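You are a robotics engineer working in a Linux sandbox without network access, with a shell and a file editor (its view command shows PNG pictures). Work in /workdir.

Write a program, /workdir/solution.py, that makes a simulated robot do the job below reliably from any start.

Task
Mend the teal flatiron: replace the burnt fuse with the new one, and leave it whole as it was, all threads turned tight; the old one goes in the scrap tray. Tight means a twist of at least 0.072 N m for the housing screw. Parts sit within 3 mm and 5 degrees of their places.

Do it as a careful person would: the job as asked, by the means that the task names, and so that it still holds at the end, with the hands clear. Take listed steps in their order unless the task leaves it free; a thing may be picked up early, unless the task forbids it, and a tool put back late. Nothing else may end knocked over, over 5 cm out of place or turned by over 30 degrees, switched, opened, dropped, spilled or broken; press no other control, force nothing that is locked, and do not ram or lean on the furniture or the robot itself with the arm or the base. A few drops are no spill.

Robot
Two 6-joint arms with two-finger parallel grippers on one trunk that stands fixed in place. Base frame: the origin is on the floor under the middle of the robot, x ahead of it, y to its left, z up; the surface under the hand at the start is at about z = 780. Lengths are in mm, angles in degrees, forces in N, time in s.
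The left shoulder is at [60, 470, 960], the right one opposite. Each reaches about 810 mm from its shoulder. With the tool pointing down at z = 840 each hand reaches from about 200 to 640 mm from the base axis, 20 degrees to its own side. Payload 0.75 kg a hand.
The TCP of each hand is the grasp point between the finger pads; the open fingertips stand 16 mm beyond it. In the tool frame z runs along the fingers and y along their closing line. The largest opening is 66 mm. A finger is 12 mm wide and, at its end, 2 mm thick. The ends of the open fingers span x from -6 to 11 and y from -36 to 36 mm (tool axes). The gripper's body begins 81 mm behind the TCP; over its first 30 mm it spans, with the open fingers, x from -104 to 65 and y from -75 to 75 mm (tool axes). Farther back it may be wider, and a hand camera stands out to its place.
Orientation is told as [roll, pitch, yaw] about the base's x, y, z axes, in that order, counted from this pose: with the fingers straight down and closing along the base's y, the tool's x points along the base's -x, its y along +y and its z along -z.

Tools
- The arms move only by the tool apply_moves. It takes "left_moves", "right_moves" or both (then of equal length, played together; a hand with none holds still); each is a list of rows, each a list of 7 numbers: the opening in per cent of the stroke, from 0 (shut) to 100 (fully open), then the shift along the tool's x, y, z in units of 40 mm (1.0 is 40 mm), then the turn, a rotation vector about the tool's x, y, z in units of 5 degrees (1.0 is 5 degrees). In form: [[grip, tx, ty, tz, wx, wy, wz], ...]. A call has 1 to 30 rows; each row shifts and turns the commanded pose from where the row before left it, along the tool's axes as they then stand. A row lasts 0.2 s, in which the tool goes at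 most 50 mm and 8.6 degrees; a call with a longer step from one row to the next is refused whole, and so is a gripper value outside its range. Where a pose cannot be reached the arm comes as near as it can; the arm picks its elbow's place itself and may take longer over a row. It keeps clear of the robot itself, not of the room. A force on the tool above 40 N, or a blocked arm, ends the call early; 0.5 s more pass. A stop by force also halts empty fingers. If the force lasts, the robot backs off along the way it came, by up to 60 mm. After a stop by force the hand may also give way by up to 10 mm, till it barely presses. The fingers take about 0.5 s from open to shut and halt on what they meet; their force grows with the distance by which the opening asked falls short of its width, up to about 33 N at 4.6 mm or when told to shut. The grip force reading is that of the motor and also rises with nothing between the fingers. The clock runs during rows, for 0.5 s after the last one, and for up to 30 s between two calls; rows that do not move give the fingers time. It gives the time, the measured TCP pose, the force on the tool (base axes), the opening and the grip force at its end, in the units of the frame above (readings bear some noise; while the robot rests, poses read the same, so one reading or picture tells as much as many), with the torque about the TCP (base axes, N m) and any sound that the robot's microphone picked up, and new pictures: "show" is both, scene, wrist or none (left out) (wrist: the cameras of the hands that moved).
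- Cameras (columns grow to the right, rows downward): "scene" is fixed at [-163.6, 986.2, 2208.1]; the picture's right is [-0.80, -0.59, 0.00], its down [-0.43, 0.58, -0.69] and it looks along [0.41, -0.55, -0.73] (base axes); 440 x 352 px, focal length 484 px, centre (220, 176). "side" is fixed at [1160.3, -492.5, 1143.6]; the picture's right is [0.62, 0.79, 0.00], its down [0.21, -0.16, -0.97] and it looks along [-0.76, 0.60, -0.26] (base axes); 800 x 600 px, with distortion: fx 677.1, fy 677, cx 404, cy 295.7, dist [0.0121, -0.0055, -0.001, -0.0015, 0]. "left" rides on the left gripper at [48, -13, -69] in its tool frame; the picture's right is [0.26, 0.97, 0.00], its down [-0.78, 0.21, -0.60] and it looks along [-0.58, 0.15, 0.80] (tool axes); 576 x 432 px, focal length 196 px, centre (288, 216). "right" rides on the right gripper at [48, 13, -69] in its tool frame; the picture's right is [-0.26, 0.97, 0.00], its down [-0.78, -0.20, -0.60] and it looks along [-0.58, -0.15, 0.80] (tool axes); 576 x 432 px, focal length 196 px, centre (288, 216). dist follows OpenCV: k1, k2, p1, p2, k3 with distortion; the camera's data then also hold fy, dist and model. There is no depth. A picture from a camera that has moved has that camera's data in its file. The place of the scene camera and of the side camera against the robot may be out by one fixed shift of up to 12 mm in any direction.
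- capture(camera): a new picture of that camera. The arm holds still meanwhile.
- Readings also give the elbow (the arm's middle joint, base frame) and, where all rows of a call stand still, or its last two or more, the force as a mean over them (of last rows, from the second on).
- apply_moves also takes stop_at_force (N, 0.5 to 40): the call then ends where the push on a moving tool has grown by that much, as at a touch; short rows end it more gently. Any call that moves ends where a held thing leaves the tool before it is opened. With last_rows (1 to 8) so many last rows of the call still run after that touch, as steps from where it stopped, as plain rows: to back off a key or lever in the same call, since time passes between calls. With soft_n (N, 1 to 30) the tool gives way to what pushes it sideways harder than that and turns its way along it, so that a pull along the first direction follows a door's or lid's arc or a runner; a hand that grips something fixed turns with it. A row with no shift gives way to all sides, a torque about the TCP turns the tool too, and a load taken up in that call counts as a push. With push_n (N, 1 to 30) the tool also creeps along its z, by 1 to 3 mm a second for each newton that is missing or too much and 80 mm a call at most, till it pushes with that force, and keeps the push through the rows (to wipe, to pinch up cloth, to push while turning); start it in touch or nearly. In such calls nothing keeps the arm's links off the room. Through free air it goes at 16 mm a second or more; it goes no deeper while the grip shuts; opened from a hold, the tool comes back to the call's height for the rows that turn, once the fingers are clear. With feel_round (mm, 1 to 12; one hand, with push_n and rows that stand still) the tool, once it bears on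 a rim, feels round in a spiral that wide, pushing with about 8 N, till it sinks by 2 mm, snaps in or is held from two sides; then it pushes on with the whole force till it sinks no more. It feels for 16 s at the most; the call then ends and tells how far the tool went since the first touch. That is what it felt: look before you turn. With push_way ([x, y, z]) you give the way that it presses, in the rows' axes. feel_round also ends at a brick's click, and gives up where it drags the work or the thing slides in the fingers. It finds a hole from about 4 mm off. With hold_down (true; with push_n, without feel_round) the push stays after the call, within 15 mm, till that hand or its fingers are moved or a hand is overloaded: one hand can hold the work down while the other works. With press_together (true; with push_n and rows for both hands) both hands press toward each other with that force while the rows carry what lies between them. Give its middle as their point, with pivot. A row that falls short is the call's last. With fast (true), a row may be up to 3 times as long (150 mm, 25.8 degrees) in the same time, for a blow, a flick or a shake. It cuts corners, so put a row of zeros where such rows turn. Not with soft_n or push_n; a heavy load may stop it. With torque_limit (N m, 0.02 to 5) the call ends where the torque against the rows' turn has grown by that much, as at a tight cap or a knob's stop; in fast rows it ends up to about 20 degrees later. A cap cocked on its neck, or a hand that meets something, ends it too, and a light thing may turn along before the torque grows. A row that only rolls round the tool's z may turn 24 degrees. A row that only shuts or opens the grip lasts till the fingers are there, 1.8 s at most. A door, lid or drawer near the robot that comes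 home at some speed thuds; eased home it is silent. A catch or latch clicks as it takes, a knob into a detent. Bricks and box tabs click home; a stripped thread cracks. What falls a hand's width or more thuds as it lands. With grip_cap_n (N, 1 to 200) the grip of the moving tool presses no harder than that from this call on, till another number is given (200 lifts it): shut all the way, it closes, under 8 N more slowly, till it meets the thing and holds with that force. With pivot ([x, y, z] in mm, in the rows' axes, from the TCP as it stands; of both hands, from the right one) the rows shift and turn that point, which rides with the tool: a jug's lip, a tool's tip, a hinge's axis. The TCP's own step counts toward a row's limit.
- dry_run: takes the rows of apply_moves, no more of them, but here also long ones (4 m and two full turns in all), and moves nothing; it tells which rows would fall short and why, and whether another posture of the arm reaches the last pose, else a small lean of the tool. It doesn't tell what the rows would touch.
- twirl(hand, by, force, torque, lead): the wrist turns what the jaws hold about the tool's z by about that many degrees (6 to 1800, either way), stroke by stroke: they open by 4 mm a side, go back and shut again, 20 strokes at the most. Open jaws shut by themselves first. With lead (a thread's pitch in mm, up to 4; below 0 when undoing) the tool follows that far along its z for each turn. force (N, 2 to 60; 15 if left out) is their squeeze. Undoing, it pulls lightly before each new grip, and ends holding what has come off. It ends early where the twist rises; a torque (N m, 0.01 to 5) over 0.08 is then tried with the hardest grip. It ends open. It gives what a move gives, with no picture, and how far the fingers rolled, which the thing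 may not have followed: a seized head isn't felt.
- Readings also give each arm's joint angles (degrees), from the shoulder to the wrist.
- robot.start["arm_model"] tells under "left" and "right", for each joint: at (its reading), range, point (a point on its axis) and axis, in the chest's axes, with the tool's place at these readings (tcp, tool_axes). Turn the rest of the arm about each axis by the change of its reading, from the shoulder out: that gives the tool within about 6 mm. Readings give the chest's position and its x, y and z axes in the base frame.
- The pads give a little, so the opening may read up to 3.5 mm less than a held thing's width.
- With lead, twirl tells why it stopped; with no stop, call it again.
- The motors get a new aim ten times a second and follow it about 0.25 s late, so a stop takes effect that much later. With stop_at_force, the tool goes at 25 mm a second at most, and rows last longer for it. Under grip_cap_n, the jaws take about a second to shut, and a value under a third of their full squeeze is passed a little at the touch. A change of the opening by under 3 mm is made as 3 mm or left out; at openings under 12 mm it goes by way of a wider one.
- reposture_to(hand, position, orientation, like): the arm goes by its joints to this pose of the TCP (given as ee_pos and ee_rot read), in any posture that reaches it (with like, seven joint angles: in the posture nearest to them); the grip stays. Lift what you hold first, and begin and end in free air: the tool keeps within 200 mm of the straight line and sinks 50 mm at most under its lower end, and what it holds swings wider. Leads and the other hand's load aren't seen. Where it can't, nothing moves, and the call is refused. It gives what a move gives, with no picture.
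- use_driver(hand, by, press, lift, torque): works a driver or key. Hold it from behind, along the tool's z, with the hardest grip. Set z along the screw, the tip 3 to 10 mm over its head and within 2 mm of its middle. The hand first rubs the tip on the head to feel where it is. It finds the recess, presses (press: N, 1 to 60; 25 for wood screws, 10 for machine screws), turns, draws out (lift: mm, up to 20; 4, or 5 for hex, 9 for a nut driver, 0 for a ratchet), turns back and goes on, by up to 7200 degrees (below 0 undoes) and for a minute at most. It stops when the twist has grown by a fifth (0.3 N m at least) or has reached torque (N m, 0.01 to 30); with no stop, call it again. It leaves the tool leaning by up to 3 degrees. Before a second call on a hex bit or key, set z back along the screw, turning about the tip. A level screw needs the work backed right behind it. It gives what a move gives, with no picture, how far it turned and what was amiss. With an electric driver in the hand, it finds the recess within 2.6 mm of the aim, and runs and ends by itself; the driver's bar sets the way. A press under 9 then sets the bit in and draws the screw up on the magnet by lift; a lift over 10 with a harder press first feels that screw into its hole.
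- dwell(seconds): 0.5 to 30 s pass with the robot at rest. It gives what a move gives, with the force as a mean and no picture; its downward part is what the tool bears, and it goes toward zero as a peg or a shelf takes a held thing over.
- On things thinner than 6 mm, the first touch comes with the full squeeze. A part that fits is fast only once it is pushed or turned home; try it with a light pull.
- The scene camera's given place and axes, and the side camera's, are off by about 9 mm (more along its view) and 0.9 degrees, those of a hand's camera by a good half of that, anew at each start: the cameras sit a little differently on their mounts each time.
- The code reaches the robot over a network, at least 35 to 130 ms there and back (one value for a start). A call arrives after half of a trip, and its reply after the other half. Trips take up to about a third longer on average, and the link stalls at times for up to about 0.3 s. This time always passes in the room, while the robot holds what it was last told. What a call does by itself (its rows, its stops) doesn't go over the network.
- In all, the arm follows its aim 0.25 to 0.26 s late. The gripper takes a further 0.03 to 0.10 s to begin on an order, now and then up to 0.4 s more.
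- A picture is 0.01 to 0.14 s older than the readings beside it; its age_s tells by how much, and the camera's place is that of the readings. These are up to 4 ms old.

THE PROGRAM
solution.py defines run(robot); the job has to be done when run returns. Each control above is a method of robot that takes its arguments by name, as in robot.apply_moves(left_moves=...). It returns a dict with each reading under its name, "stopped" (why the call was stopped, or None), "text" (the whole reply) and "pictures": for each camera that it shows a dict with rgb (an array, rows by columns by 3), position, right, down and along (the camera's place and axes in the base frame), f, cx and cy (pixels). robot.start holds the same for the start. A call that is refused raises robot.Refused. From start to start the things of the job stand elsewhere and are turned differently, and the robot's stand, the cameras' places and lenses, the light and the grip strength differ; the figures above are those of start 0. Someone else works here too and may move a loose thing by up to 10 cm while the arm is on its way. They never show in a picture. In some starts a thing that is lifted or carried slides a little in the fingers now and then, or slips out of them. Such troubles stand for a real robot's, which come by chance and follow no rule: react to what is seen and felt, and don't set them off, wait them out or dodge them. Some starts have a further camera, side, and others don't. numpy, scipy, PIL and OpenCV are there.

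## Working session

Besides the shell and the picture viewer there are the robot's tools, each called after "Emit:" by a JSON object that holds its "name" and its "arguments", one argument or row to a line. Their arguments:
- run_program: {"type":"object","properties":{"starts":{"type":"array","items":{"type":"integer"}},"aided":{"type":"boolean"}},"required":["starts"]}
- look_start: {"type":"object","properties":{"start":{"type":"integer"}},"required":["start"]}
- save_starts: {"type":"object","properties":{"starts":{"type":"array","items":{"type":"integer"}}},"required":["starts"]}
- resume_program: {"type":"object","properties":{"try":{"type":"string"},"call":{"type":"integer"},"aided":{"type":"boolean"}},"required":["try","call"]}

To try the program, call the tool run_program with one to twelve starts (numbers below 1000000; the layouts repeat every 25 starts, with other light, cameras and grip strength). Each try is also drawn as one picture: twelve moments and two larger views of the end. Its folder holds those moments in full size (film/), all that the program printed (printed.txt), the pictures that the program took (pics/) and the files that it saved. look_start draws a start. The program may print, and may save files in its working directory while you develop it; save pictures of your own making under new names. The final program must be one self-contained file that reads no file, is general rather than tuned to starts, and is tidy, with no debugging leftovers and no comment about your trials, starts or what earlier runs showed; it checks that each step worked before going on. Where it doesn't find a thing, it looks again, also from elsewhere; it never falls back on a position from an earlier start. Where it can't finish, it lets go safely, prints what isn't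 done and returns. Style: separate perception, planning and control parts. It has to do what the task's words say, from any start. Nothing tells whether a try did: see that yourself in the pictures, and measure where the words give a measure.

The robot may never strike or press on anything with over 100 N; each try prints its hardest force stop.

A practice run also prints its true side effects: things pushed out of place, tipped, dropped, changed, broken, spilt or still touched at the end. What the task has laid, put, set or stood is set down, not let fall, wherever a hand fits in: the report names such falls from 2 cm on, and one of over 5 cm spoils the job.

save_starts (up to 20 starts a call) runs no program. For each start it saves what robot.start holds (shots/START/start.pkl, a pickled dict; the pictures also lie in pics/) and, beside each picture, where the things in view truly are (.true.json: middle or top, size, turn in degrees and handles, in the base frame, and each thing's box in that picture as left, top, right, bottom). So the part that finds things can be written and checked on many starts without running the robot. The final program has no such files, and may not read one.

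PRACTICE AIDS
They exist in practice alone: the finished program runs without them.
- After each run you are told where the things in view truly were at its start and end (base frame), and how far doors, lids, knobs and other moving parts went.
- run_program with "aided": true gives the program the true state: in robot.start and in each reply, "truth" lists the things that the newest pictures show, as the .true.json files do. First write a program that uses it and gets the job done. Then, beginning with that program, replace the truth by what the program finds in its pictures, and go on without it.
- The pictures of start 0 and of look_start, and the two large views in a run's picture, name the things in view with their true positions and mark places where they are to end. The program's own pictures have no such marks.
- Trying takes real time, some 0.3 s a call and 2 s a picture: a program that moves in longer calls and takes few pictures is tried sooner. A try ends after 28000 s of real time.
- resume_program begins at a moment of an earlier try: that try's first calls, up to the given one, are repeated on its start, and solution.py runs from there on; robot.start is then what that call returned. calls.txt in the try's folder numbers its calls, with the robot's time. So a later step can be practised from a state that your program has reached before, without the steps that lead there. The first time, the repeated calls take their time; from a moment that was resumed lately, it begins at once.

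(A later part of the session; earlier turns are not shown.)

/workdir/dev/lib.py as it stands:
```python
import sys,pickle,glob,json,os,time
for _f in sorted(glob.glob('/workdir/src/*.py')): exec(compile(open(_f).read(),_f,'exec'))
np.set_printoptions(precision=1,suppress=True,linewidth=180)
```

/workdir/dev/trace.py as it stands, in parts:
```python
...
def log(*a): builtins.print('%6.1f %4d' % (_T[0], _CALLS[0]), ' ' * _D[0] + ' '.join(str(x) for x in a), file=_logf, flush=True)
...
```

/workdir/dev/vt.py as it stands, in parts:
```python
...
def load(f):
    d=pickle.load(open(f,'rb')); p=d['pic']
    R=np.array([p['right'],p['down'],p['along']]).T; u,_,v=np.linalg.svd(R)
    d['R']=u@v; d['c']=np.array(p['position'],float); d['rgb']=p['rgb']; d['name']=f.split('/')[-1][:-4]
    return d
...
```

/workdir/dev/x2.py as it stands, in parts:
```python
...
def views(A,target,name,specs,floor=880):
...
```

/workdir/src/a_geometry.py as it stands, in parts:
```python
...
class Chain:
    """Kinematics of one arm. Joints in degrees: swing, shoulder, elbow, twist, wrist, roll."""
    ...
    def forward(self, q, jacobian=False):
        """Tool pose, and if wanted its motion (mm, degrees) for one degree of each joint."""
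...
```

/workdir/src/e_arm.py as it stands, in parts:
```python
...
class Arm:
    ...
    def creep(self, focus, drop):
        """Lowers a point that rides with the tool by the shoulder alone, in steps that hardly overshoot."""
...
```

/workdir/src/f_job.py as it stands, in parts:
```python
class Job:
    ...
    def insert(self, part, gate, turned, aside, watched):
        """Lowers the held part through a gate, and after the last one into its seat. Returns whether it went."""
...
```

```bash
cd /workdir; cat dev/trace.py; cat dev/e49.py; cat dev/build.sh; cat dev/ed.py; ls; ls tries 2>/dev/null | tail -30
```

```text
# ---- development trace (not part of the final program) ----
import re, pickle, builtins, time, traceback, os, copy
np.set_printoptions(precision=1, suppress=True, linewidth=220)
_logf = open('log.txt', 'w'); _D = [0]; _J = [None]; _N = [0]; _CALLS = [0]; _T = [0.0]
def log(*a): builtins.print('%6.1f %4d' % (_T[0], _CALLS[0]), ' ' * _D[0] + ' '.join(str(x) for x in a), file=_logf, flush=True)
def _p(pose):
    return '%s y%.1f t%.1f' % (pose[:3, 3], heading(pose), np.degrees(np.arccos(min(abs(pose[2, 2]), 1))))
def _s(a):
    if isinstance(a, Arm): return a.side
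    if isinstance(a, Part): return a.name
    if isinstance(a, Thing): return 'iron' if SOLEPLATE in a.shapes else 'tray' if TRAY in a.shapes else 'thing'
    if isinstance(a, Grip): return 'grip(%s lean %s w %s hd %.0f)' % (a.arm.side, a.lean, a.hold.width, heading(a.pose))
    if isinstance(a, Move): return 'move(%s -> %s)' % (_s(a.grip), _p(a.pose))
    if isinstance(a, Stance): return 'stance(%s %s lean %s to %s sw %s)' % (a.arm.side, *a[1:])
    if isinstance(a, View): return 'v%d' % getattr(a, 'n', -1)
    if isinstance(a, np.ndarray) and a.shape == (4, 4): return _p(a)
    if isinstance(a, (list, tuple)): return '[' + ','.join(_s(x) for x in a[:4]) + ('..' if len(a) > 4 else '') + ']'
    if isinstance(a, (float, np.floating)): return '%.2f' % a
    return str(a)
def _wrap(cls, name, after=None, before=True):
    f = getattr(cls, name, None)
    if f is None: return
    def g(self, *a, **k):
        if before: log('>' + name, *map(_s, a))
        _D[0] += 1; t = time.process_time()
        try: r = f(self, *a, **k)
        finally: _D[0] -= 1
        if after:
            x = after(self, a, r); t = time.process_time() - t
            log('<' + name, x, '(cpu %.1f)' % t if t > 1.5 else '')
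        return r
    setattr(cls, name, g)
def _arm(A, T=None):
    o = A.reply
    return '%s %s F%s tz %.3f gap %.1f' % (A.pose[:3, 3], '' if T is None else 'e%s' % offset(T, A.pose), A.force, np.dot(o[A.side + '_ft_torque'], A.pose[:3, 2]), A.gap)
_take = Arm.take; _SEEN = {}
def _take2(self, reply):
    _take(self, reply); _T[0] = reply['time_s']
    x = [l for l in reply['text'].splitlines() if 'heard' in l]
    for l in reply['text'].splitlines():
        key = re.sub(r'[-0-9., \[\]]+', '#', l)[:60]; _SEEN[key] = _SEEN.get(key, 0) + 1
        if not re.match(r'(time_s|left_|right_|chest|truth|heard)', l) and _SEEN[key] < 6: log('TEXT', l[:260])
    if x or reply['stopped']: log('!!', x, (reply['stopped'] or '')[:160], 'F', self.force)
Arm.take = _take2
_CENTRES = {'skirt': (0, 0, 26), 'tank': (-15, 0, 42.5), 'housing': (-1, 0, 82), 'heel rest': (-117, 0, 64), 'soleplate': (-15, 0, 30), 'new fuse': (-72, 0, 19.5), 'burnt fuse': (-72, 0, 19.5)}
class _Counted:
    def __init__(self, robot): self._r = robot; self.start = robot.start; self.Refused = robot.Refused; self.last = None
    def __getattr__(self, n):
        f = getattr(self._r, n)
        def g(*a, **k):
            if time.time() - _W > _LIMIT: raise _Done()
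            _CALLS[0] += 1; r = f(*a, **k); self.last = r; return r
        return g
_view = Arm.view
VIEWS = []
def _shapes(thing): return [next((n for n, v in globals().items() if v is s), None) or next('HEADS.' + e for e, v in HEADS.items() if v is s) for s in thing.shapes]
def _view2(self):
    v = _view(self); v.n = _N[0]; _N[0] += 1
    truth = self.robot.last.get('truth') or []; J = _J[0]
    d = dict(side=self.side, q=self.q.copy(), gap=self.gap, values=self.calibration.values.copy(), mount=self.calibration.mount, gains=self.gains.copy(), truth=truth,
             pic={k: x for k, x in self.picture.items() if k != 'rgb'}, iron=(_shapes(J.iron), J.iron.pose.copy()), board=J.bench.board.pose.copy(),
             loose=[(t.name, _shapes(t), t.pose.copy()) for t in J.bench.loose], held=J.held and J.held.name, t=_T[0], call=_CALLS[0])
    VIEWS.append(d); pickle.dump((self.robot.start['arm_model'], VIEWS), open('views.pkl', 'wb'))
    if _SAVE_PICS: cv2.imwrite('v%03d.png' % v.n, self.picture['rgb'][..., ::-1])
    out = []
    for t in truth:
        key = next((k for k in ('soleplate', 'screw', 'needle') if k in t['name'] and 'driver' not in t['name']), None) or next((p.name for p in J.bench.loose if p.name in t['name']), None)
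        if key and 'centre' in t and _LAST.get((key, round(t['centre'][1] / 60))) != (t['centre'], t.get('yaw'), t.get('tilt')):
            _LAST[key, round(t['centre'][1] / 60)] = (t['centre'], t.get('yaw'), t.get('tilt')); out.append('%s %s y%s t%s' % (key, [round(x) for x in t['centre']], t.get('yaw'), t.get('tilt')))
    log('VIEW', v.n, self.side, '| '.join(out))
    return v
_LIMIT = 5400; _W = time.time(); _LAST = {}; _SAVE_PICS = False
Arm.view = _view2
_Sighting = Bench.sighting
def _sighting(self, thing, views, spread, pose=None, **o):
    s = _Sighting(self, thing, views, spread, pose, **o); ref = thing.pose if pose is None else pose
    if not _QUIET[0]: log('sight', _s(thing), 'q%.2f n%d' % (s.quality, s.count), 'd', np.r_[apply(s.pose, thing.middle) - apply(ref, thing.middle), offset(ref, s.pose)[3:]], 'sd', s.doubt)
    return s
Bench.sighting = _sighting; _QUIET = [0]
_seek = Bench.seek
def _seek2(self, thing, *a, **k):
    _QUIET[0] += 1
    try: r = _seek(self, thing, *a, **k)
    finally: _QUIET[0] -= 1
    log('seek', _s(thing), r, *( (thing.place, 'y%.1f' % heading(thing.pose)) if r else ())); return r
Bench.seek = _seek2
for _n in 'search pick set_down release insert stand_over turn_screw lost close_on bring draw_out stand_up'.split(): _wrap(Job, _n)
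_wrap(Job, 'travel', lambda s, a, r: _s(a[0]) + ' ' + _arm(a[0], a[1]), False)
_wrap(Job, 'locate', lambda s, a, r: '%s %s %s' % (_s(a[0]), a[0].place, _p(a[0].pose)), False)
_wrap(Job, 'calibrate', lambda s, a, r: '%s %s iron %s board %s' % (a[0].side, a[0].calibration.values, _p(s.iron.pose), _p(s.bench.board.pose)))
_wrap(Job, 'ready', lambda s, a, r: _arm(a[0].arm, a[1]), False)
_wrap(Job, 'needle_enters', lambda s, a, r: r, False); _wrap(Job, 'screws_enter', lambda s, a, r: r)
_wrap(Bench, 'screw_lift', lambda s, a, r: 'x %.0f %s' % (a[2], _s(r)), False)
_wrap(Arm, 'creep', lambda s, a, r: 'drop %.1f now z %.1f %s' % (a[1], apply(s.pose, a[0])[2], _arm(s)), False)
_wrap(Arm, 'glide', lambda s, a, r: _arm(s, a[0]), False); _wrap(Arm, 'rise', lambda s, a, r: _arm(s, a[0]), False)
_fk = find_knob
def find_knob(*a):
    r = _fk(*a); log('knob', r); return r
_wrap(Arm, 'thread', lambda s, a, r: '%s focus e%s' % (_arm(s, a[0]), -s.error(a[0], a[1])), False)
for _n in ('stands_out', 'resists'): _wrap(Job, _n, lambda s, a, r: '%s %s turned %.2f' % (a[1:], r, s.out[a[0].end]), False)
_wrap(Job, 'pick', lambda s, a, r: _arm(a[1].arm), False)
_wrap(Job, 'back_off', lambda s, a, r: _arm(a[0]), False)
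for _n in ('parking', 'carry', 'turning_stance', 'cradle', 'side_view'): _wrap(Planner, _n, lambda s, a, r: _s(r), False)
_wrap(Arm, 'settle', lambda s, a, r: _arm(s, a[0]) + (' focus e%s' % -s.error(a[0], a[4]) if len(a) > 4 else ''), False)
_wrap(Arm, 'sink', lambda s, a, r: _s(r) + ' ' + _arm(s, a[0]), False)
for _n in ('grip', 'press', 'strokes'): _wrap(Arm, _n, lambda s, a, r: _s(a) + ' ' + _arm(s), False)
_fh = find_head
def find_head(view, housing, place, *a):
    r = _fh(view, housing, place, *a); log('head', r, 'in tool', apply(inverse(view.tool), place)); return r
_resync = Arm.resync
def _resync2(self):
    q, c, p = self.q.copy(), self.command.copy(), self.pose; _resync(self); d = offset(p, self.pose)
    if np.abs(d).max() > 1.5 or np.abs(c - self.idle).max() > 2.5 or (c == self.command).all(): log('resync', self.side, 'lead was', c - q, 'moved', d, 'REFUSED' * bool((c == self.command).all()))
Arm.resync = _resync2
_wrap(Job, 'weigh_up', lambda s, a, r: '%s F%s' % (offset(s._g0, s.grip.pose), s.grip.arm.force), False); _wu = Job.weigh_up
def _wu2(self): self._g0 = self.grip.pose; return _wu(self)
Job.weigh_up = _wu2
_cand = candidates
def candidates(*a, **k):
    r = _cand(*a, **k)
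    if not _QUIET[0]: log('cands', ['%.2f %s' % (s, apply(p, a[1].middle)[:2].round()) for s, p in r])
    return r
MOVES = []; _play = Arm.play
def _play2(self, commands, rest=1, **o):
    q0, c0 = self.q.copy(), self.command.copy(); r = _play(self, commands, rest, **o)
    MOVES.append((_CALLS[0], self.side, q0, c0, len(commands), self.q.copy(), self.command.copy(), self.force.copy(), _AIM[0])); _AIM[0] = None
    if len(MOVES) % 20 == 0: pickle.dump(MOVES, open('moves.pkl', 'wb'))
    return r
Arm.play = _play2; _nudge = Arm.nudge; _AIM = [None]
def _nudge2(self, target, *a, **k):
    _AIM[0] = self.calibration.joints(target); return _nudge(self, target, *a, **k)
Arm.nudge = _nudge2
for _c in (Mishap, Stuck):
    def _init(self, *a): Exception.__init__(self, *a); log('**', type(self).__name__, *a)
    _c.__init__ = _init
_steps = Job.steps
class _Done(BaseException): pass
def _steps2(self):
    def one(name, f):
        def g():
            if _UNTIL and _UNTIL in name: raise _Done()
            log('==', name, 'wall %.0f' % (time.time() - _W)); return f()
        return name, g
    return [one(*s) for s in _steps(self)]
Job.steps = _steps2; _UNTIL = None
def run(robot):
    global _W
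    _W = time.time()
    job = _J[0] = Job(_Counted(robot))
    m = re.search(r'(?:start|mock/)(\d+)', os.getcwd()); job.n = int(m.group(1)) if m else int(sum(robot.start['left_ee_pos']) * 10); log('cwd', os.getcwd(), job.n)
    try: job.run()
    except _Done: pass
    except Exception: log(traceback.format_exc()); print(traceback.format_exc()[-500:])
    log('== end wall %.0f' % (time.time() - _W))

# experiment: full job; after the housing is on, cycles of forced screw-gate attempts (watched) and cures
_LIMIT = 5500; _CYCLES_UNTIL = 3500
def truth(J, *names, quiet=False):
    T = J.arms[0].robot.capture(camera='scene').get('truth') or []
    T = [t for t in T if any(n in t['name'] for n in names) and 'driver' not in t['name'] and 'centre' in t and t['centre'][0] < 760]
    T.sort(key=lambda t: (t['name'].split()[-1], t['centre'][1]))
    s = ' | '.join('%s %s t%s' % (t['name'].split()[-1][:4], [round(x) for x in t['centre']], t.get('tilt')) for t in T)
    if not quiet: log('TRUE', s)
    return T
def _at(J, T, x):
    at = apply(J.iron.pose, (x, 0, DECK)); T = [t for t in T if 'screw' in t['name'] and 'driver' not in t['name'] and 'centre' in t and np.linalg.norm(np.array(t['centre'])[:2] - at[:2]) < 30 and t['centre'][2] > 845]
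    return (round(T[0]['centre'][2]), T[0].get('tilt') or 0) if T else None
def screw_truth(J, end): return _at(J, truth(J, 'screw'), SCREWS[end])
_su = Job.stand_up
def _su2(self, stance, leaning):
    t0 = screw_truth(self, stance.end)
    try: _su(self, stance, leaning)
    finally: log('CURE', stance.end, 'leaning', leaning[:2], 'tilt', t0, '->', screw_truth(self, stance.end))
Job.stand_up = _su2
def _dir(r):
    a = _RNG.uniform(0, 6.283); return r * np.array([np.cos(a), np.sin(a), 0])
_BLIND = [False]; _SEENT = {}; _sl = Bench.screw_lift
def _sl2(self, housing, view, x):
    r = _sl(self, housing, view, x); T = VIEWS[-1]['truth']; J = _J[0]; hz = [t['centre'][2] - 874 for t in T if 'housing' in t['name'] and 'centre' in t]
    _SEENT[x] = _at(J, T, x); believed = apply(inverse(J.iron.pose) @ housing.pose, (x, 0, DECK))[2] - DECK
    log('WATCH v%d x %.0f' % (view.n, x), 'believed %.1f' % believed, 'seen', _s(r), 'true h', hz, 'screw', _SEENT[x])
    t = _SEENT[x]; entered = r and t and t[1] < 6 and t[0] - 850 - max(r[0], 5) < 1.4
    return (r[0], 0) if r and (_BLIND[0] or entered) else r
Bench.screw_lift = _sl2
def relift(J, housing):
    grip = J.any_grip(housing); arm = grip.arm; J.close_on(J.iron, grip); start = arm.pose
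    housing.pose = J.iron.pose; J.iron.shapes = [s for s in J.iron.shapes if s not in housing.shapes]; J.bench.loose.append(housing); J.held, J.grip, J.side_views = housing, grip, {}
    arm.rise(start, 10); J.check(arm, arm.line(raised(start, 18), 3)); return arm
def cycle(J, mode):
    housing = J.parts['housing']; eye = np.eye(4); gate = housing.gates[1]
    if housing in J.bench.loose: return J.put_on(housing)
    if time.time() - _W > _CYCLES_UNTIL: return
    T = [screw_truth(J, e) for e in SCREWS]
    if any(t is None or t[1] > 20 for t in T): return log('NOCYCLE', T)
    log('== cycle', mode, 'wall %.0f' % (time.time() - _W)); arm = relift(J, housing); down = False
    while time.time() - _W < _CYCLES_UNTIL + 100:
        d = _dir(_RNG.choice([1.5, 2.0] if mode == 'cure' else [0.7, 1.3, 1.8])); c = _CALLS[0]
        tool = shifted(J.take_aim(eye), d); focus = apply(inverse(J.grip.pose), gate.point)
        J.check(arm, arm.thread(raised(tool, gate.height), focus, 0.25, gate.through))
        _BLIND[0] = True
        try:
            J.screws_enter(); first = dict(_SEENT)
            if mode != 'watch':
                arm.creep(focus, 1.0)
                for x in list(SCREWS.values())[::-1]:
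                    v = J.watch(x); v and J.bench.screw_lift(housing, v, x)
        finally: _BLIND[0] = False
        missed = any(t and (t[0] > 856 and t[1] > 5 or t[1] > 14) for t in _SEENT.values())
        if mode == 'cure' and missed: log('GATE', d[:2], list(first.values()), list(_SEENT.values()), 'DOWN calls', _CALLS[0] - c); down = True; break
        arm.resync(); arm.rise(tool, gate.height + 2); J.check(arm, arm.line(raised(tool, gate.height + 9), 4))
        T = truth(J, 'screw', 'teal housing'); after = [_at(J, T, x) for x in SCREWS.values()]
        log('GATE', d[:2], list(first.values()), list(_SEENT.values()), 'after', after, 'calls', _CALLS[0] - c)
        if any(t and t[1] > 20 for t in after): break
    if down: arm.sink(shifted(tool, -d), beyond=4.0, bearing=6, focus=focus)
    elif not any(J.insert(housing, gate, eye, aside * gate.play, k < 4) for k, aside in enumerate(spiral(6))): log('** cycle not seated')
    tool = arm.pose; J.leave_in_seat(); J.locate(J.iron, arm, tool, 46); log('SEATED', [screw_truth(J, e) for e in SCREWS])
_st49 = Job.steps
def _st49b(self):
    global _RNG
    _RNG = np.random.default_rng(self.n); J = self; S = _st49(self); mode = _MODES.get(self.n, 'cure')
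    def cure(end):
        t = screw_truth(J, end) if time.time() - _W < _CYCLES_UNTIL + 700 else None
        if t and (t[0] > 855 or t[1] > 20) and t[1] < 70 and J.tried.get(end) != J.round:
            J.tried[end] = J.round
            for _ in range(2):
                try: J.back_off(J.stand_over(end).arm, 25); break
                except Mishap: pass
            log('RESULT', end, t, '->', screw_truth(J, end))
    def one(): J.round += 1; cycle(J, mode)
    J.tried, J.round = {}, 0
    cures = [('n', lambda: cure('nose')), ('r', lambda: cure('rear'))]
    return S[:13] + [('s', lambda: log('SEATED', [screw_truth(J, e) for e in SCREWS]))] + cures + ([('c', one)] + cures) * 6 + S[13:]
Job.steps = _st49b
_MODES = {175: 'watch', 177: 'deep', 180: 'watch', 183: 'cure', 185: 'cure', 187: 'deep', 191: 'cure', 192: 'watch', 197: 'cure', 198: 'watch', 176: 'cure', 178: 'deep'}
#!/bin/bash
# build.sh [extra dev files...]: solution.py = src/*.py + extras
cd /workdir; cat src/*.py "$@" > solution.py; python3 -m py_compile solution.py && wc -l solution.py
def edit(p,*pairs):
    s=open(p).read()
    for a,b in pairs:
        assert s.count(a)==1,(p,a[:60],s.count(a)); s=s.replace(a,b)
    open(p,'w').write(s)
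def between(p,a,b,new):
    s=open(p).read(); assert s.count(a)==1,(a,s.count(a)); i=s.index(a); j=s.index(b,i+1); open(p,'w').write(s[:i]+new+s[j:])
__pycache__
bak
data
dev
mock
pics
runs
shots
solution.py
src
start0
v
```

```bash
cd /workdir; ls runs | tail -14; ls runs/063_start175 | head -20; cat dev/rv.py | head -50; grep -h -E "<thread|<creep|WATCH" runs/063_start17[56]/log.txt | cut -c1-220 | head -50
```

```text
062_start166
062_start173
063_start175
063_start176
063_start177
063_start178
063_start180
063_start183
063_start185
063_start187
063_start191
063_start192
063_start197
063_start198
calls.txt
film
film.png
log.txt
moves.pkl
pics
printed.txt
solution.py
views.pkl
"""load the views of a run: V=load('054_start30'); V[k].bench is the belief just before that view"""
exec(open('/workdir/dev/lib.py').read())
sys.path.insert(0,'/workdir/dev')
def _shape(n): return HEADS[n[6:]] if n.startswith('HEADS.') else globals()[n]
class Views:
    def __init__(s,run):
        s.dir=glob.glob('/workdir/runs/'+run)[0] if not run.startswith('/') else run
        s.model,s.D=pickle.load(open(s.dir+'/views.pkl','rb'))
        s.files=[f for f in sorted(glob.glob(s.dir+'/pics/*.png'),key=lambda f:int(f.split('/')[-1].split('_')[0])) if not f.split('/')[-1].startswith('000') and 'scene' not in f.split('/')[-1]] or sorted(glob.glob(s.dir+'/v*.png'))
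    def __len__(s): return len(s.D)
    def __getitem__(s,k):
        d=s.D[k]; c=Calibration(Chain(s.model[d['side']],np.array([0,0,960.])),d['mount']); c.values=d['values']
        raw=cv2.imread(s.files[k])[...,::-1].copy(); v=View(dict(d['pic'],rgb=raw),c,d['q'],d['gap']); v.develop(d['gains']); v.raw=raw; v.name='%s v%d'%(s.dir.split('start')[-1],k); v.d=d; v.truth=d['truth']
        B=v.bench=Bench(Thing([_shape(n) for n in d['iron'][0]],d['iron'][1],'iron')); B.board.pose=d['board']; B.loose=[Thing([_shape(n) for n in sh],p,nm) for nm,sh,p in d['loose']]
        v.balance(B.board,B.others()); return v
    def true(s,k,name): return [t for t in s.D[k]['truth'] if name in t['name']]
load=Views
def draw(view,outlines=(),s=2,crop=None,gam=.8,label='',r=.8):
    im=cv2.resize(np.clip(view.rgb,0,255).astype(np.uint8),None,fx=s,fy=s,interpolation=cv2.INTER_CUBIC); im=(255*(im/255.)**gam).astype(np.uint8)
    for o,P in outlines:
        for a,w,e in zip(view.project(apply(P,o.points)),o.weights,o.misses(P)):
            if abs(a).max()<3000: cv2.circle(im,(int((a[0]*s-.5)*8),int((a[1]*s-.5)*8)),int(8*r),(0,255,0) if w>.3 and abs(e)<1.2 else (255,0,255),-1,cv2.LINE_AA,3)
    if crop is not None: im=im[int(crop[1]*s):int(crop[3]*s),int(crop[0]*s):int(crop[2]*s)].copy()
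    cv2.putText(im,view.name+' '+label,(3,12),0,.45,(255,255,0),1,cv2.LINE_AA); return im
def show(v,thing=None,spread=Bench.LYING,**k):
    thing=thing or v.bench.iron; S=v.bench.sighting(thing,[v],spread)
    return draw(v,[(S.outlines[0],S.pose)],label='q%.2f n%d'%(S.quality,S.count),**k)
def around(v,p,w=60,h=45):
    u=np.clip(v.project(np.array(p,float)),(w,h),v.size-(w,h)).astype(int); return (u[0]-w,u[1]-h,u[0]+w,u[1]+h)
def sheet(ims,cols=2,out='/workdir/v/m.png'):
    h=max(i.shape[0] for i in ims); w=max(i.shape[1] for i in ims); ims=[np.pad(i,((0,h-i.shape[0]),(0,w-i.shape[1]),(0,0))) for i in ims]; ims+=[ims[0]*0]*(-len(ims)%cols)
    cv2.imwrite(out,np.vstack([np.hstack(ims[i:i+cols]) for i in range(0,len(ims),cols)])[...,::-1])
1385.1  666   <creep drop 6.1 now z 802.4 [453.5 -40.4 823.6]  F[ 4.3  3.3 11.8] tz -0.041 gap 34.9 
1385.1  666  <thread [453.5 -40.4 823.6] e[ 0.7  0.2 -1.3  0.1 -0.4 -0.2] F[ 4.3  3.3 11.8] tz -0.041 gap 34.9 focus e[ 0.8  0.2 -1.3  0.1 -0.4 -0.2] 
1455.9  713   <creep drop 7.5 now z 838.8 [452.4  15.8 860.9]  F[-5.6  5.6 -0.7] tz 0.003 gap 27.4 
1455.9  713  <thread [452.4  15.8 860.9] e[-0.2  0.6 -7.2  0.6  0.4  0.2] F[-5.6  5.6 -0.7] tz 0.003 gap 27.4 focus e[-0.4  0.8 -7.2  0.6  0.4  0.2] 
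1525.6  765   <creep drop 6.1 now z 825.7 [419.9  23.6 858.2]  F[-4.5  5.8 -1.2] tz 0.030 gap 32.8 
1525.6  765  <thread [419.9  23.6 858.2] e[-0.5  0.2 -6.4  0.4  0.3  0.1] F[-4.5  5.8 -1.2] tz 0.030 gap 32.8 focus e[-0.7  0.4 -6.5  0.4  0.3  0.1] 
1592.9  819   <creep drop 8.5 now z 837.4 [453.   12.8 944. ]  F[-1.1  0.9 -1.5] tz 0.012 gap 29.5 
1592.9  819  <thread [453.   12.8 944. ] e[ 0.3 -0.1 -8.6  0.8  0.5  0.2] F[-1.1  0.9 -1.5] tz 0.012 gap 29.5 focus e[-0.8  1.4 -7.5  0.8  0.5  0.2] 
1623.0  832   <creep drop 4.7 now z 841.3 [452.9  12.6 914.8]  F[-4.1  4.1 -2.8] tz -0.023 gap 29.5 
1623.0  832  <thread [452.9  12.6 914.8] e[ 0.2  0.7 -4.9  0.8  0.2 -0. ] F[-4.1  4.1 -2.8] tz -0.023 gap 29.5 focus e[-0.1  1.7 -4.8  0.8  0.2 -0. ] 
1628.3  835   WATCH v99 x -108 believed 1.9 seen [1.40,2.00] true h [4.0, -18.0, -18.0] screw (856, 34)
1656.1  862   <creep drop 5.6 now z 843.2 [453.   12.2 917.1]  F[ 2.  -1.   0.6] tz -0.039 gap 29.5 
1656.1  862  <thread [453.   12.2 917.1] e[ 0.3  0.2 -2.9  0.2 -0.3  0.1] F[ 2.  -1.   0.6] tz -0.039 gap 29.5 focus e[ 0.7  0.5 -2.8  0.2 -0.3  0.1] 
1656.1  863   WATCH v101 x -108 believed 4.8 seen [2.79,0.20] true h [5.0, -16.0, -16.0] screw (858, 15)
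1663.8  866   WATCH v102 x 81 believed 5.5 seen [3.03,-0.10] true h [4.0, -16.0] screw (858, 15)
1136.8  571   <creep drop 7.3 now z 804.6 [403.6 -89.7 827.9]  F[0.3 1.4 9.1] tz 0.007 gap 34.7 
1136.8  571  <thread [403.6 -89.7 827.9] e[-0.3  0.3 -1.1 -0.  -0.2  0. ] F[0.3 1.4 9.1] tz 0.007 gap 34.7 focus e[-0.2  0.2 -1.1 -0.  -0.2  0. ] 
1211.5  629   <creep drop 6.2 now z 842.8 [403.3 -34.8 865.8]  F[ 0.3 -0.1  1.4] tz 0.025 gap 27.3 
1211.5  629  <thread [403.3 -34.8 865.8] e[-0.1  1.8 -4.9  0.9  0.2  0. ] F[ 0.3 -0.1  1.4] tz 0.025 gap 27.3 focus e[-0.2  2.1 -4.8  0.9  0.2  0. ] 
1278.0  687   <creep drop 8.8 now z 829.5 [371.1 -36.9 861.5]  F[ 0.6 -1.6  0.4] tz 0.055 gap 32.9 
1278.0  687  <thread [371.1 -36.9 861.5] e[-0.1  0.5 -5.4  0.3  0.3  0.2] F[ 0.6 -1.6  0.4] tz 0.055 gap 32.9 focus e[-0.2  0.7 -5.5  0.3  0.3  0.2] 
1331.5  732   <creep drop 6.0 now z 841.4 [405.1 -39.3 947.3]  F[-2.5  5.  -2.6] tz 0.011 gap 29.4 
1331.5  732  <thread [405.1 -39.3 947.3] e[ 0.8 -0.5 -7.7  0.8  0.5  0.2] F[-2.5  5.  -2.6] tz 0.011 gap 29.4 focus e[-0.3  1.  -6.6  0.8  0.5  0.2] 
1360.1  743   <creep drop 4.1 now z 845.7 [404.7 -39.3 919. ]  F[ 1.6  0.1 -1.5] tz 0.006 gap 29.4 
1360.1  743  <thread [404.7 -39.3 919. ] e[ 0.4  0.1 -3.1  0.7  0.2  0.1] F[ 1.6  0.1 -1.5] tz 0.006 gap 29.4 focus e[ 0.1  1.  -3.   0.7  0.2  0.1] 
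1365.3  746   WATCH v88 x -108 believed 3.8 seen [2.66,2.60] true h [3.0, -17.0, -19.0] screw (857, 37)
1407.4  790   <creep drop 5.3 now z 844.6 [404.8 -38.2 918.2]  F[-3.4  5.  -0.8] tz 0.039 gap 29.4 
1407.4  790  <thread [404.8 -38.2 918.2] e[ 0.5  1.1 -4.  -0.2  0.6 -0. ] F[-3.4  5.  -0.8] tz 0.039 gap 29.4 focus e[-0.3  0.8 -4.  -0.2  0.6 -0. ] 
1407.4  791   WATCH v90 x -108 believed 4.3 seen [2.09,-0.40] true h [5.0, -19.0, -17.0] screw (855, 0)
1414.5  794   WATCH v91 x 81 believed 3.7 seen None true h [4.0, -18.0] screw (856, 2)
2894.7 1711   <creep drop 6.1 now z 826.7 [ 409.1 -152.1  906.7]  F[ 0.3 -0.1  0.4] tz -0.000 gap 13.3 
2894.7 1711  <thread [ 409.1 -152.1  906.7] e[ 0.   0.3 -3.2 -0.4  0.3  0.1] F[ 0.3 -0.1  0.4] tz -0.000 gap 13.3 focus e[-0.4 -0.2 -3.2 -0.4  0.3  0.1] 
```

```bash
cd /workdir; cat > dev/t_creep.py <<'EOF'
exec(open('/workdir/dev/lib.py').read())
import re
rows=[]
for d in sorted(glob.glob('/workdir/runs/06[123]_start*')):
    try: M=pickle.load(open(d+'/moves.pkl','rb')); model,_=pickle.load(open(d+'/views.pkl','rb'))
    except Exception as e: continue
    ch={s:Chain(model[s],np.array([0,0,960.])) for s in('left','right')}
    calls=[int(l.split()[1]) for l in open(d+'/log.txt') if '<creep' in l]
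    byc={m[0]:i for i,m in enumerate(M)}
    for c in calls:
        if c not in byc: continue
        i=byc[c]; seq=[]
        while M[i][8] is None and M[i][4]==1 and (not seq or M[i][0]==seq[0][0]-1): seq.insert(0,M[i]); i-=1
        if not seq or max(m[7][2] for m in seq)>5: continue
        s=seq[0][1]; P,Jc=ch[s].forward(seq[0][2],True)
        rows.append((d[-12:],c,Jc[2,1],[(m[3]-m[2],m[6]-m[2],m[5]-m[2]) for m in seq]))
pickle.dump(rows,open('/workdir/dev/creep.pkl','wb'))
np.set_printoptions(precision=2,suppress=True,linewidth=200)
print(len(rows))
for r in rows[-40:]:
    print(r[0],r[1],'J %.1f'%r[2],'lead0 %.2f'%r[3][0][0][1],' | '.join('c %.2f dq %.2f (%.2f %.2f)'%(b[1],c[1],c[2],c[4]) for a,b,c in r[3]))
EOF
python3 dev/t_creep.py
```

```text
62
063_start180 668 J -7.8 lead0 -0.20 c 0.43 dq 0.79 (-0.04 -0.02) | c -0.32 dq 0.00 (0.03 -0.04) | c -0.28 dq 0.02 (0.00 0.02) | c -0.25 dq 0.02 (0.00 -0.01) | c -0.21 dq -0.00 (0.06 -0.16) | c -0.17 dq 0.01 (0.04 -0.04) | c -0.15 dq 0.02 (0.02 -0.01) | c -0.12 dq 0.19 (0.01 0.01)
063_start180 720 J -8.2 lead0 -2.48 c 0.25 dq 0.83 (0.02 0.03)
063_start180 737 J -8.2 lead0 -2.73 c -0.05 dq 0.39 (0.03 -0.04) | c -0.46 dq 0.12 (0.01 0.00)
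063_start180 759 J -8.2 lead0 -2.70 c -0.05 dq 0.24 (0.33 -0.27) | c -0.49 dq 0.23 (-0.00 0.19)
063_start180 1226 J -9.7 lead0 -2.79 c 0.30 dq 0.37 (0.26 -0.12) | c -0.23 dq 0.16 (-0.05 -0.03) | c -0.37 dq 0.01 (-0.01 0.00) | c -0.33 dq 0.02 (0.01 0.02) | c -0.30 dq 0.18 (-0.06 0.02)
063_start185 599 J -9.5 lead0 -2.68 c 0.41 dq 0.66 (-0.02 -0.13) | c -0.24 dq 0.02 (0.01 -0.01) | c -0.21 dq 0.25 (0.11 0.00)
063_start185 651 J -9.2 lead0 -2.71 c 0.35 dq 0.60 (0.18 -0.21) | c -0.34 dq 0.03 (-0.01 0.00) | c -0.31 dq 0.03 (0.02 0.01) | c -0.36 dq 0.03 (-0.00 -0.00) | c -0.39 dq 0.01 (0.02 -0.00) | c -0.35 dq 0.05 (-0.04 -0.01)
063_start185 690 J -9.5 lead0 -3.36 c 0.44 dq 1.01 (0.00 0.02)
063_start185 709 J -9.5 lead0 -3.17 c 0.02 dq 0.42 (0.49 -0.34)
063_start187 711 J -8.7 lead0 -2.43 c 0.35 dq 0.81 (-0.03 0.15) | c -0.45 dq 0.01 (-0.01 -0.01) | c -0.41 dq 0.02 (-0.01 0.01) | c -0.36 dq 0.02 (-0.00 -0.02)
063_start187 759 J -8.3 lead0 -0.29 c 0.31 dq 0.68 (0.01 -0.19) | c -0.38 dq 0.00 (0.01 -0.00) | c -0.33 dq 0.02 (0.01 -0.01) | c -0.29 dq 0.05 (0.01 0.03) | c -0.34 dq 0.03 (-0.01 0.00) | c -0.31 dq 0.01 (0.00 -0.01)
063_start187 795 J -8.6 lead0 -2.85 c 0.31 dq 0.74 (-0.01 0.01) | c -0.43 dq 0.01 (0.07 -0.02) | c -0.49 dq 0.02 (0.02 -0.01) | c -0.45 dq 0.07 (-0.00 0.01)
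063_start187 820 J -8.7 lead0 -2.84 c -0.06 dq 0.27 (-0.01 -0.04) | c -0.32 dq 0.15 (0.01 0.04) | c -0.48 dq 0.03 (-0.01 0.01)
063_start187 827 J -8.7 lead0 -0.51 c -0.30 dq 0.25 (0.11 -0.01)
063_start187 853 J -8.7 lead0 -2.66 c 0.07 dq 0.20 (0.51 -0.37) | c -0.44 dq 0.26 (-0.01 0.26)
063_start187 858 J -8.6 lead0 -0.70 c -0.42 dq 0.24 (-0.01 -0.08)
063_start191 675 J -9.3 lead0 -2.72 c 0.37 dq 0.80 (-0.02 0.05) | c -0.42 dq 0.02 (0.00 -0.01) | c -0.39 dq 0.01 (0.04 -0.06)
063_start191 721 J -8.9 lead0 -2.68 c 0.29 dq 0.85 (-0.03 0.07)
063_start191 763 J -9.3 lead0 -3.22 c 0.26 dq 0.84 (0.08 -0.06)
063_start191 776 J -9.3 lead0 -3.04 c 0.05 dq 0.88 (-0.05 0.07)
063_start192 1109 J -8.9 lead0 -0.33 c 0.23 dq 0.54 (-0.01 -0.17) | c -0.30 dq 0.03 (0.01 0.01) | c -0.34 dq 0.02 (0.02 -0.00) | c -0.31 dq 0.04 (0.04 -0.02) | c -0.37 dq 0.01 (0.01 -0.01) | c -0.34 dq -0.01 (0.11 0.02)
063_start192 1157 J -9.3 lead0 -3.69 c 0.20 dq 0.63 (0.11 -0.31)
063_start192 1173 J -9.3 lead0 -2.80 c -0.01 dq 0.74 (-0.01 -0.12)
063_start192 1259 J -9.2 lead0 -2.85 c 0.09 dq 0.25 (0.08 -0.05) | c -0.22 dq 0.11 (0.01 0.07) | c -0.33 dq 0.01 (0.06 -0.06) | c -0.38 dq 0.17 (-0.04 0.02)
063_start192 1309 J -9.3 lead0 -3.22 c -0.01 dq 0.67 (-0.08 0.13)
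063_start192 1316 J -9.3 lead0 -0.68 c -0.35 dq 0.19 (-0.10 0.05)
063_start192 1341 J -9.3 lead0 -3.17 c 0.03 dq 0.93 (-0.20 0.25)
063_start192 1374 J -9.3 lead0 -3.63 c -0.14 dq 0.83 (-0.32 0.21)
063_start192 1407 J -9.3 lead0 -0.16 c 0.03 dq 0.32 (0.19 -0.20) | c -0.40 dq 0.03 (0.02 -0.01) | c -0.44 dq 0.02 (0.03 0.02) | c -0.41 dq -0.03 (0.20 -0.07)
063_start192 1414 J -9.3 lead0 -0.39 c -0.40 dq 0.22 (0.25 -0.17)
063_start192 1443 J -9.3 lead0 -3.49 c -0.04 dq 0.22 (0.42 -0.35)
063_start192 1448 J -9.3 lead0 -0.26 c 0.04 dq 0.46 (0.27 -0.21)
063_start197 1063 J -9.4 lead0 -2.96 c 0.29 dq 0.71 (0.01 0.01) | c -0.42 dq 0.04 (-0.04 0.03) | c -0.39 dq 0.02 (0.00 -0.01) | c -0.35 dq 0.01 (0.02 -0.00)
063_start197 1100 J -8.9 lead0 -2.65 c 0.19 dq 0.78 (0.04 0.04)
063_start197 1148 J -9.4 lead0 -2.76 c 0.30 dq 1.01 (0.15 -0.08)
063_start197 1160 J -9.4 lead0 -3.14 c 0.04 dq 0.28 (0.35 -0.25) | c -0.44 dq 0.03 (0.02 0.01)
063_start198 615 J -8.7 lead0 -0.28 c 0.24 dq 0.76 (-0.01 -0.07)
063_start198 667 J -9.0 lead0 -2.72 c 0.39 dq 0.66 (-0.01 -0.05) | c -0.27 dq 0.02 (0.02 0.01) | c -0.25 dq -0.01 (0.08 -0.07) | c -0.22 dq 0.03 (0.00 0.01) | c -0.20 dq 0.03 (0.02 0.01) | c -0.24 dq 0.02 (0.01 -0.01) | c -0.21 dq 0.03 (-0.01 0.00) | c -0.18 dq -0.00 (0.08 -0.22)
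063_start198 711 J -8.7 lead0 -3.09 c 0.41 dq 0.82 (0.05 -0.10) | c -0.45 dq 0.18 (0.00 -0.01)
063_start198 734 J -8.7 lead0 -3.05 c -0.06 dq 0.54 (-0.02 -0.12)
```

```bash
cd /workdir; grep -n "^def \|^class \|    def " src/c_vision.py | tr '\n' ';' | cut -c1-3000; echo; sed -n '/^def find_head/,/^class /p' src/c_vision.py; sed -n '/^class Bench/,$p' src/c_vision.py
```

```text
7:def tone(rgb):;11:def likeness(tones, wanted):;20:class Thing:;23:    def __init__(self, shapes, pose, name=""):;28:    def solids(self):;32:    def corners(self):;36:    def middle(self):;41:    def foot(self):;46:    def place(self):;50:    def size(self):;54:    def fewest_edges(self):;59:    def headings(self):;63:    def at(self, pose):;67:def fingers_of(tool, gap):;71:def cast(origin, rays, things):;91:class View:;94:    def __init__(self, picture, calibration, q, gap):;101:    def refresh(self):;106:    def project(self, points, camera=None):;111:    def rays(self, pixels):;114:    def inside(self, pixels, margin=4):;117:    def colours(self, pixels):;122:    def pixel_grid(self, step):;125:    def develop(self, gains):;129:    def balance(self, board, others):;141:class Outline:;144:    def __init__(self, view, thing, others):;174:    def search(self, reach):;200:    def misses(self, pose, camera=None):;204:    def doubt(self, thing, spread):;211:def robust_fit(misses, weights, values, spread, scale, rounds=3):;223:def moved(pose, pivot, change):;228:class Sighting:;231:    def __init__(self, views, thing, others, spread, reaches=(8, 5, 3, 2), pivot=None):;246:    def borne_out(self):;249:    def misses(self, pose):;253:def patches(eye, thing, board):;266:def candidates(views, thing, board, screens, radius, turns, count=4):;303:def upright_axes(view, place):;308:def find_head(view, housing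, place, axes, reach=10.0):;320:    def mean(zone, if_hidden):;329:def find_knob(view, housing):;341:def calibrate(calibration, outlines, finger_outlines, things, spreads, scale):;349:    def poses(values):;352:    def misses(values):;371:class BoardMap:;376:    def __init__(self, board):;384:    def update(self, view, things):;405:    def covered(self, thing, margin):;412:class Bench:;422:    def __init__(self, iron):;428:    def others(self, *left_out):;431:    def laid(self, thing, place, yaw, on=None):;436:    def ground(self, thing):;442:    def sighting(self, thing, views, spread, pose=None, **options):;446:    def confirm(self, thing, views, spread=LYING):;455:    def seek(self, thing, views, radius, turns=range(0, 360, 12), spread=LYING, reaches=(8, 5, 3, 2)):;468:    def seen_beside(self, thing, view):;473:    def screw_lift(self, housing, view, x):;486:    def seek_fallen(self, thing, views, seats):;488:        def fitted(pose, views, reaches):;492:        def merit(seen):;

def find_head(view, housing, place, axes, reach=10.0):
    """How far from a place, along two axes, a screw's head shows as a disc against the teal housing; or None."""
    step = 0.3
    line = np.arange(-reach - 6, reach + 6, step)
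    shifts = np.stack(np.meshgrid(line, line, indexing="ij"), -1)
    places = place + shifts @ axes
    tones = tone(view.colours(view.project(places)))
    teal = np.clip((tones[..., 1:].mean(-1) - tones[..., 0]) / 0.4, 0, 1)
    behind = cast(view.eye, unit(places.reshape(-1, 3) - view.eye), [housing] + view.fingers)[1]
    shown = np.float32(ndimage.binary_erosion((behind == TEAL).all(1).reshape(teal.shape), iterations=3))
    radius = np.hypot(*np.mgrid[-20:21, -20:21]) * step

    def mean(zone, if_hidden):
        kernel = np.float32(zone / zone.sum())
        return (cv2.filter2D(teal * shown, -1, kernel) + 0.03 * if_hidden) / (cv2.filter2D(shown, -1, kernel) + 0.03)

    contrast = (mean((radius > 4.1) & (radius < 5.9), 0) - mean(radius < 3.9, 1))[20:-20, 20:-20]
    best = np.unravel_index(contrast.argmax(), contrast.shape)
    return shifts[20:-20, 20:-20][best] if contrast[best] > 0.3 else None


def find_knob(view, housing):
    """How high the needle's wide red knob stands over the housing's deck, as seen from the side; or None."""
    step = 0.5
    place = apply(housing.pose, (NEEDLE_X, 0, DECK))
    place += KNOB_RADIUS * unit((view.eye - place) * (1, 1, 0))
    shifts = np.stack(np.meshgrid(np.arange(-20, 20, step), np.arange(-8, 40, step)), -1)
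    tones = tone(view.colours(view.project(place + shifts @ upright_axes(view, place))))
    red = tones[..., 0] - tones[..., 1:].mean(-1) > 0.45
    runs, count = ndimage.label(red.sum(1) * step > 14)
    return shifts[runs == np.bincount(runs)[1:].argmax() + 1][0, 0, 1] if count else None


def calibrate(calibration, outlines, finger_outlines, things, spreads, scale):
    """Fits an arm's calibration, and the poses of some things, to edges found in its views.

    outlines holds one list of Outlines for each thing; finger_outlines holds (Outline, which finger).
    """
    count = len(calibration.SPREAD)
    views = {id(outline.view): outline.view for group in outlines for outline in group}

    def poses(values):
        return [moved(thing.pose, thing.middle, change) for thing, change in zip(things, values[count:].reshape(-1, 6))]

    def misses(values):
        cameras = {key: calibration.camera(view.q, values[:count]) for key, view in views.items()}
        mount = calibration.camera_in_tool(values[:count])
        return np.concatenate(
            [outline.misses(pose, cameras[id(outline.view)])
             for group, pose in zip(outlines, poses(values)) for outline in group]
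            + [outline.misses(fingers_of(np.eye(4), outline.view.gap)[k].pose, mount) for outline, k in finger_outlines])

    weights = np.concatenate([outline.weights * 0.3 for group in outlines for outline in group]
                             + [outline.weights * 0.3 for outline, _ in finger_outlines])
    values = robust_fit(misses, weights, np.r_[calibration.values, np.zeros(6 * len(things))],
                        np.r_[calibration.SPREAD, np.ravel(spreads)], scale)[0]
    calibration.values = values[:count]
    for thing, pose in zip(things, poses(values)):
        thing.pose = pose
    for view in views.values():
        view.refresh()


class BoardMap:
class Bench:
    """What is known of the things at the bench, kept up to date from views."""

    LYING = (4, 4, 1.0, 0.4, 0.4, 3)
    CLOSE = (2, 2, 1.0, 0.4, 0.4, 1.5)
    UNSURE = (8, 8, 10, 4, 4, 6)
    FALLEN = (10, 10, 12, 12, 9, 10)
    BESIDE = (2, 1.5, 2.5, 0.25, 0.7, 0.4)
    FAR = (22, 16, 12, 10, 8, 6, 5, 4, 3, 2)

    def __init__(self, iron):
        self.iron = iron
        self.board = Thing([BOARD], iron.pose)
        self.map = BoardMap(self.board)
        self.loose, self.hands = [], []

    def others(self, *left_out):
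        return [thing for thing in [self.iron] + self.loose + self.hands if thing not in left_out]

    def laid(self, thing, place, yaw, on=None):
        """The pose of a thing that stands on the board, or at a height, with its middle over a place."""
        height = self.board.pose[2, 3] if on is None else on
        return frame((place[0], place[1], height), turn([0, 0, yaw])) @ frame(-np.r_[thing.middle[:2], thing.foot])

    def ground(self, thing):
        """The height of what a thing stands on: the board, or the floor of the tray."""
        in_tray = any(TRAY in other.shapes and np.linalg.norm(other.place - thing.place) < 40
                      for other in self.others(thing))
        return self.board.pose[2, 3] + TRAY_FLOOR * in_tray

    def sighting(self, thing, views, spread, pose=None, **options):
        return Sighting(views, thing if pose is None else thing.at(pose), self.others(thing) + [self.board],
                        spread, **options)

    def confirm(self, thing, views, spread=LYING):
        """Corrects a thing's pose if the views show it about where it was."""
        level = self.laid(thing, thing.place, heading(thing.pose), self.ground(thing))
        seen = self.sighting(thing, views, spread, thing.pose if thing.askew else level)
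        if not seen.borne_out:
            return False
        thing.pose = seen.pose
        return True

    def seek(self, thing, views, radius, turns=range(0, 360, 12), spread=LYING, reaches=(8, 5, 3, 2)):
        """Searches the views for a thing that may have been shifted and turned."""
        best, best_pose = 0, None
        for score, pose in candidates(views, thing, self.board, [], radius, turns):
            pose = self.sighting(thing, views, np.multiply(spread, (2, 2, 1.5, 1.2, 1.2, 2.5)), pose,
                                 reaches=reaches).pose
            seen = self.sighting(thing, views, spread, pose, reaches=(4, 2, 2))
            if seen.quality > 0.55 and seen.count >= thing.fewest_edges and seen.quality + score > best:
                best, best_pose = seen.quality + score, seen.pose
        if best_pose is not None:
            thing.pose = best_pose
        return best_pose is not None

    def seen_beside(self, thing, view):
        """A thing as the free hand's view from the side shows it, or None."""
        seen = self.sighting(thing, [view], self.BESIDE, reaches=(6, 4, 3, 2, 2))
        return thing.at(seen.pose) if seen.quality > 0.45 and seen.count > 40 else None

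    def screw_lift(self, housing, view, x):
        """How high the held housing is over its seat at a screw, and by how much the screw's head stands higher
        than if its tip were in the post. None if a view from the side does not tell.
        """
        housing, iron = self.seen_beside(housing, view), self.seen_beside(self.iron, view)
        if housing and iron:
            height = apply(inverse(iron.pose) @ housing.pose, (x, 0, DECK))[2] - DECK
            place = apply(housing.pose, (x, 0, DECK + HEAD_MIDDLE + max(FREE_SCREW - height, 0)))
            shift = find_head(view, housing, place, upright_axes(view, place), 7.0)
            if shift is not None:
                return height, max(shift[1], abs(shift[0]) - 1.5)
        return None

    def seek_fallen(self, thing, views, seats):
        """Searches the views for a thing that has dropped: into a seat, on the board, or askew on something."""
        def fitted(pose, views, reaches):
            pose = self.sighting(thing, views, self.FALLEN, pose, reaches=reaches).pose
            return self.sighting(thing, views, self.FALLEN, pose, reaches=(3, 2))

        def merit(seen):
            return seen.quality * seen.count / (seen.count + thing.fewest_edges)

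        if not views:
            return False
        turns = range(-60, 61, 12) if thing.size > 100 else thing.headings
        guesses = list(seats)
        for height in (0, 18, 36, POST_TOP):
            level = self.laid(thing, thing.place, heading(thing.pose), self.board.pose[2, 3] + height)
            guesses += [pose for _, pose in candidates(views, thing.at(level), self.board, [], 110, turns, 2)]
        best = max((fitted(pose, views, (12, 9, 6, 4)) for pose in guesses), key=merit)
        for angle in (12, 25, 25):
            if best.quality < 0.65:
                tilts = [(0, 0, 0, side * angle * x, side * angle * y, 0) for side in (1, -1) for x, y in ((1, 0), (0, 0.6))]
                best = max([best] + [fitted(moved(best.pose, thing.middle, np.array(tilt)), views, (12, 9, 6, 4))
                                     for tilt in tilts], key=merit)
        if not best.borne_out or best.count < thing.fewest_edges:
            return False
        thing.pose = best.pose
        for height in (self.ground(thing), self.board.pose[2, 3] + thing.foot):
            level = self.sighting(thing, views, self.LYING, self.laid(thing, thing.place, heading(best.pose), height))
            if level.quality > 0.85 * best.quality:
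                best = level
                break
        thing.pose = best.pose
        gap = offset(best.pose, self.laid(thing, thing.place, heading(best.pose), self.ground(thing)))
        thing.askew = bool(abs(gap[2]) > 3 or np.linalg.norm(gap[3:5]) > 2.5 + 100 / thing.size)
        return True
```

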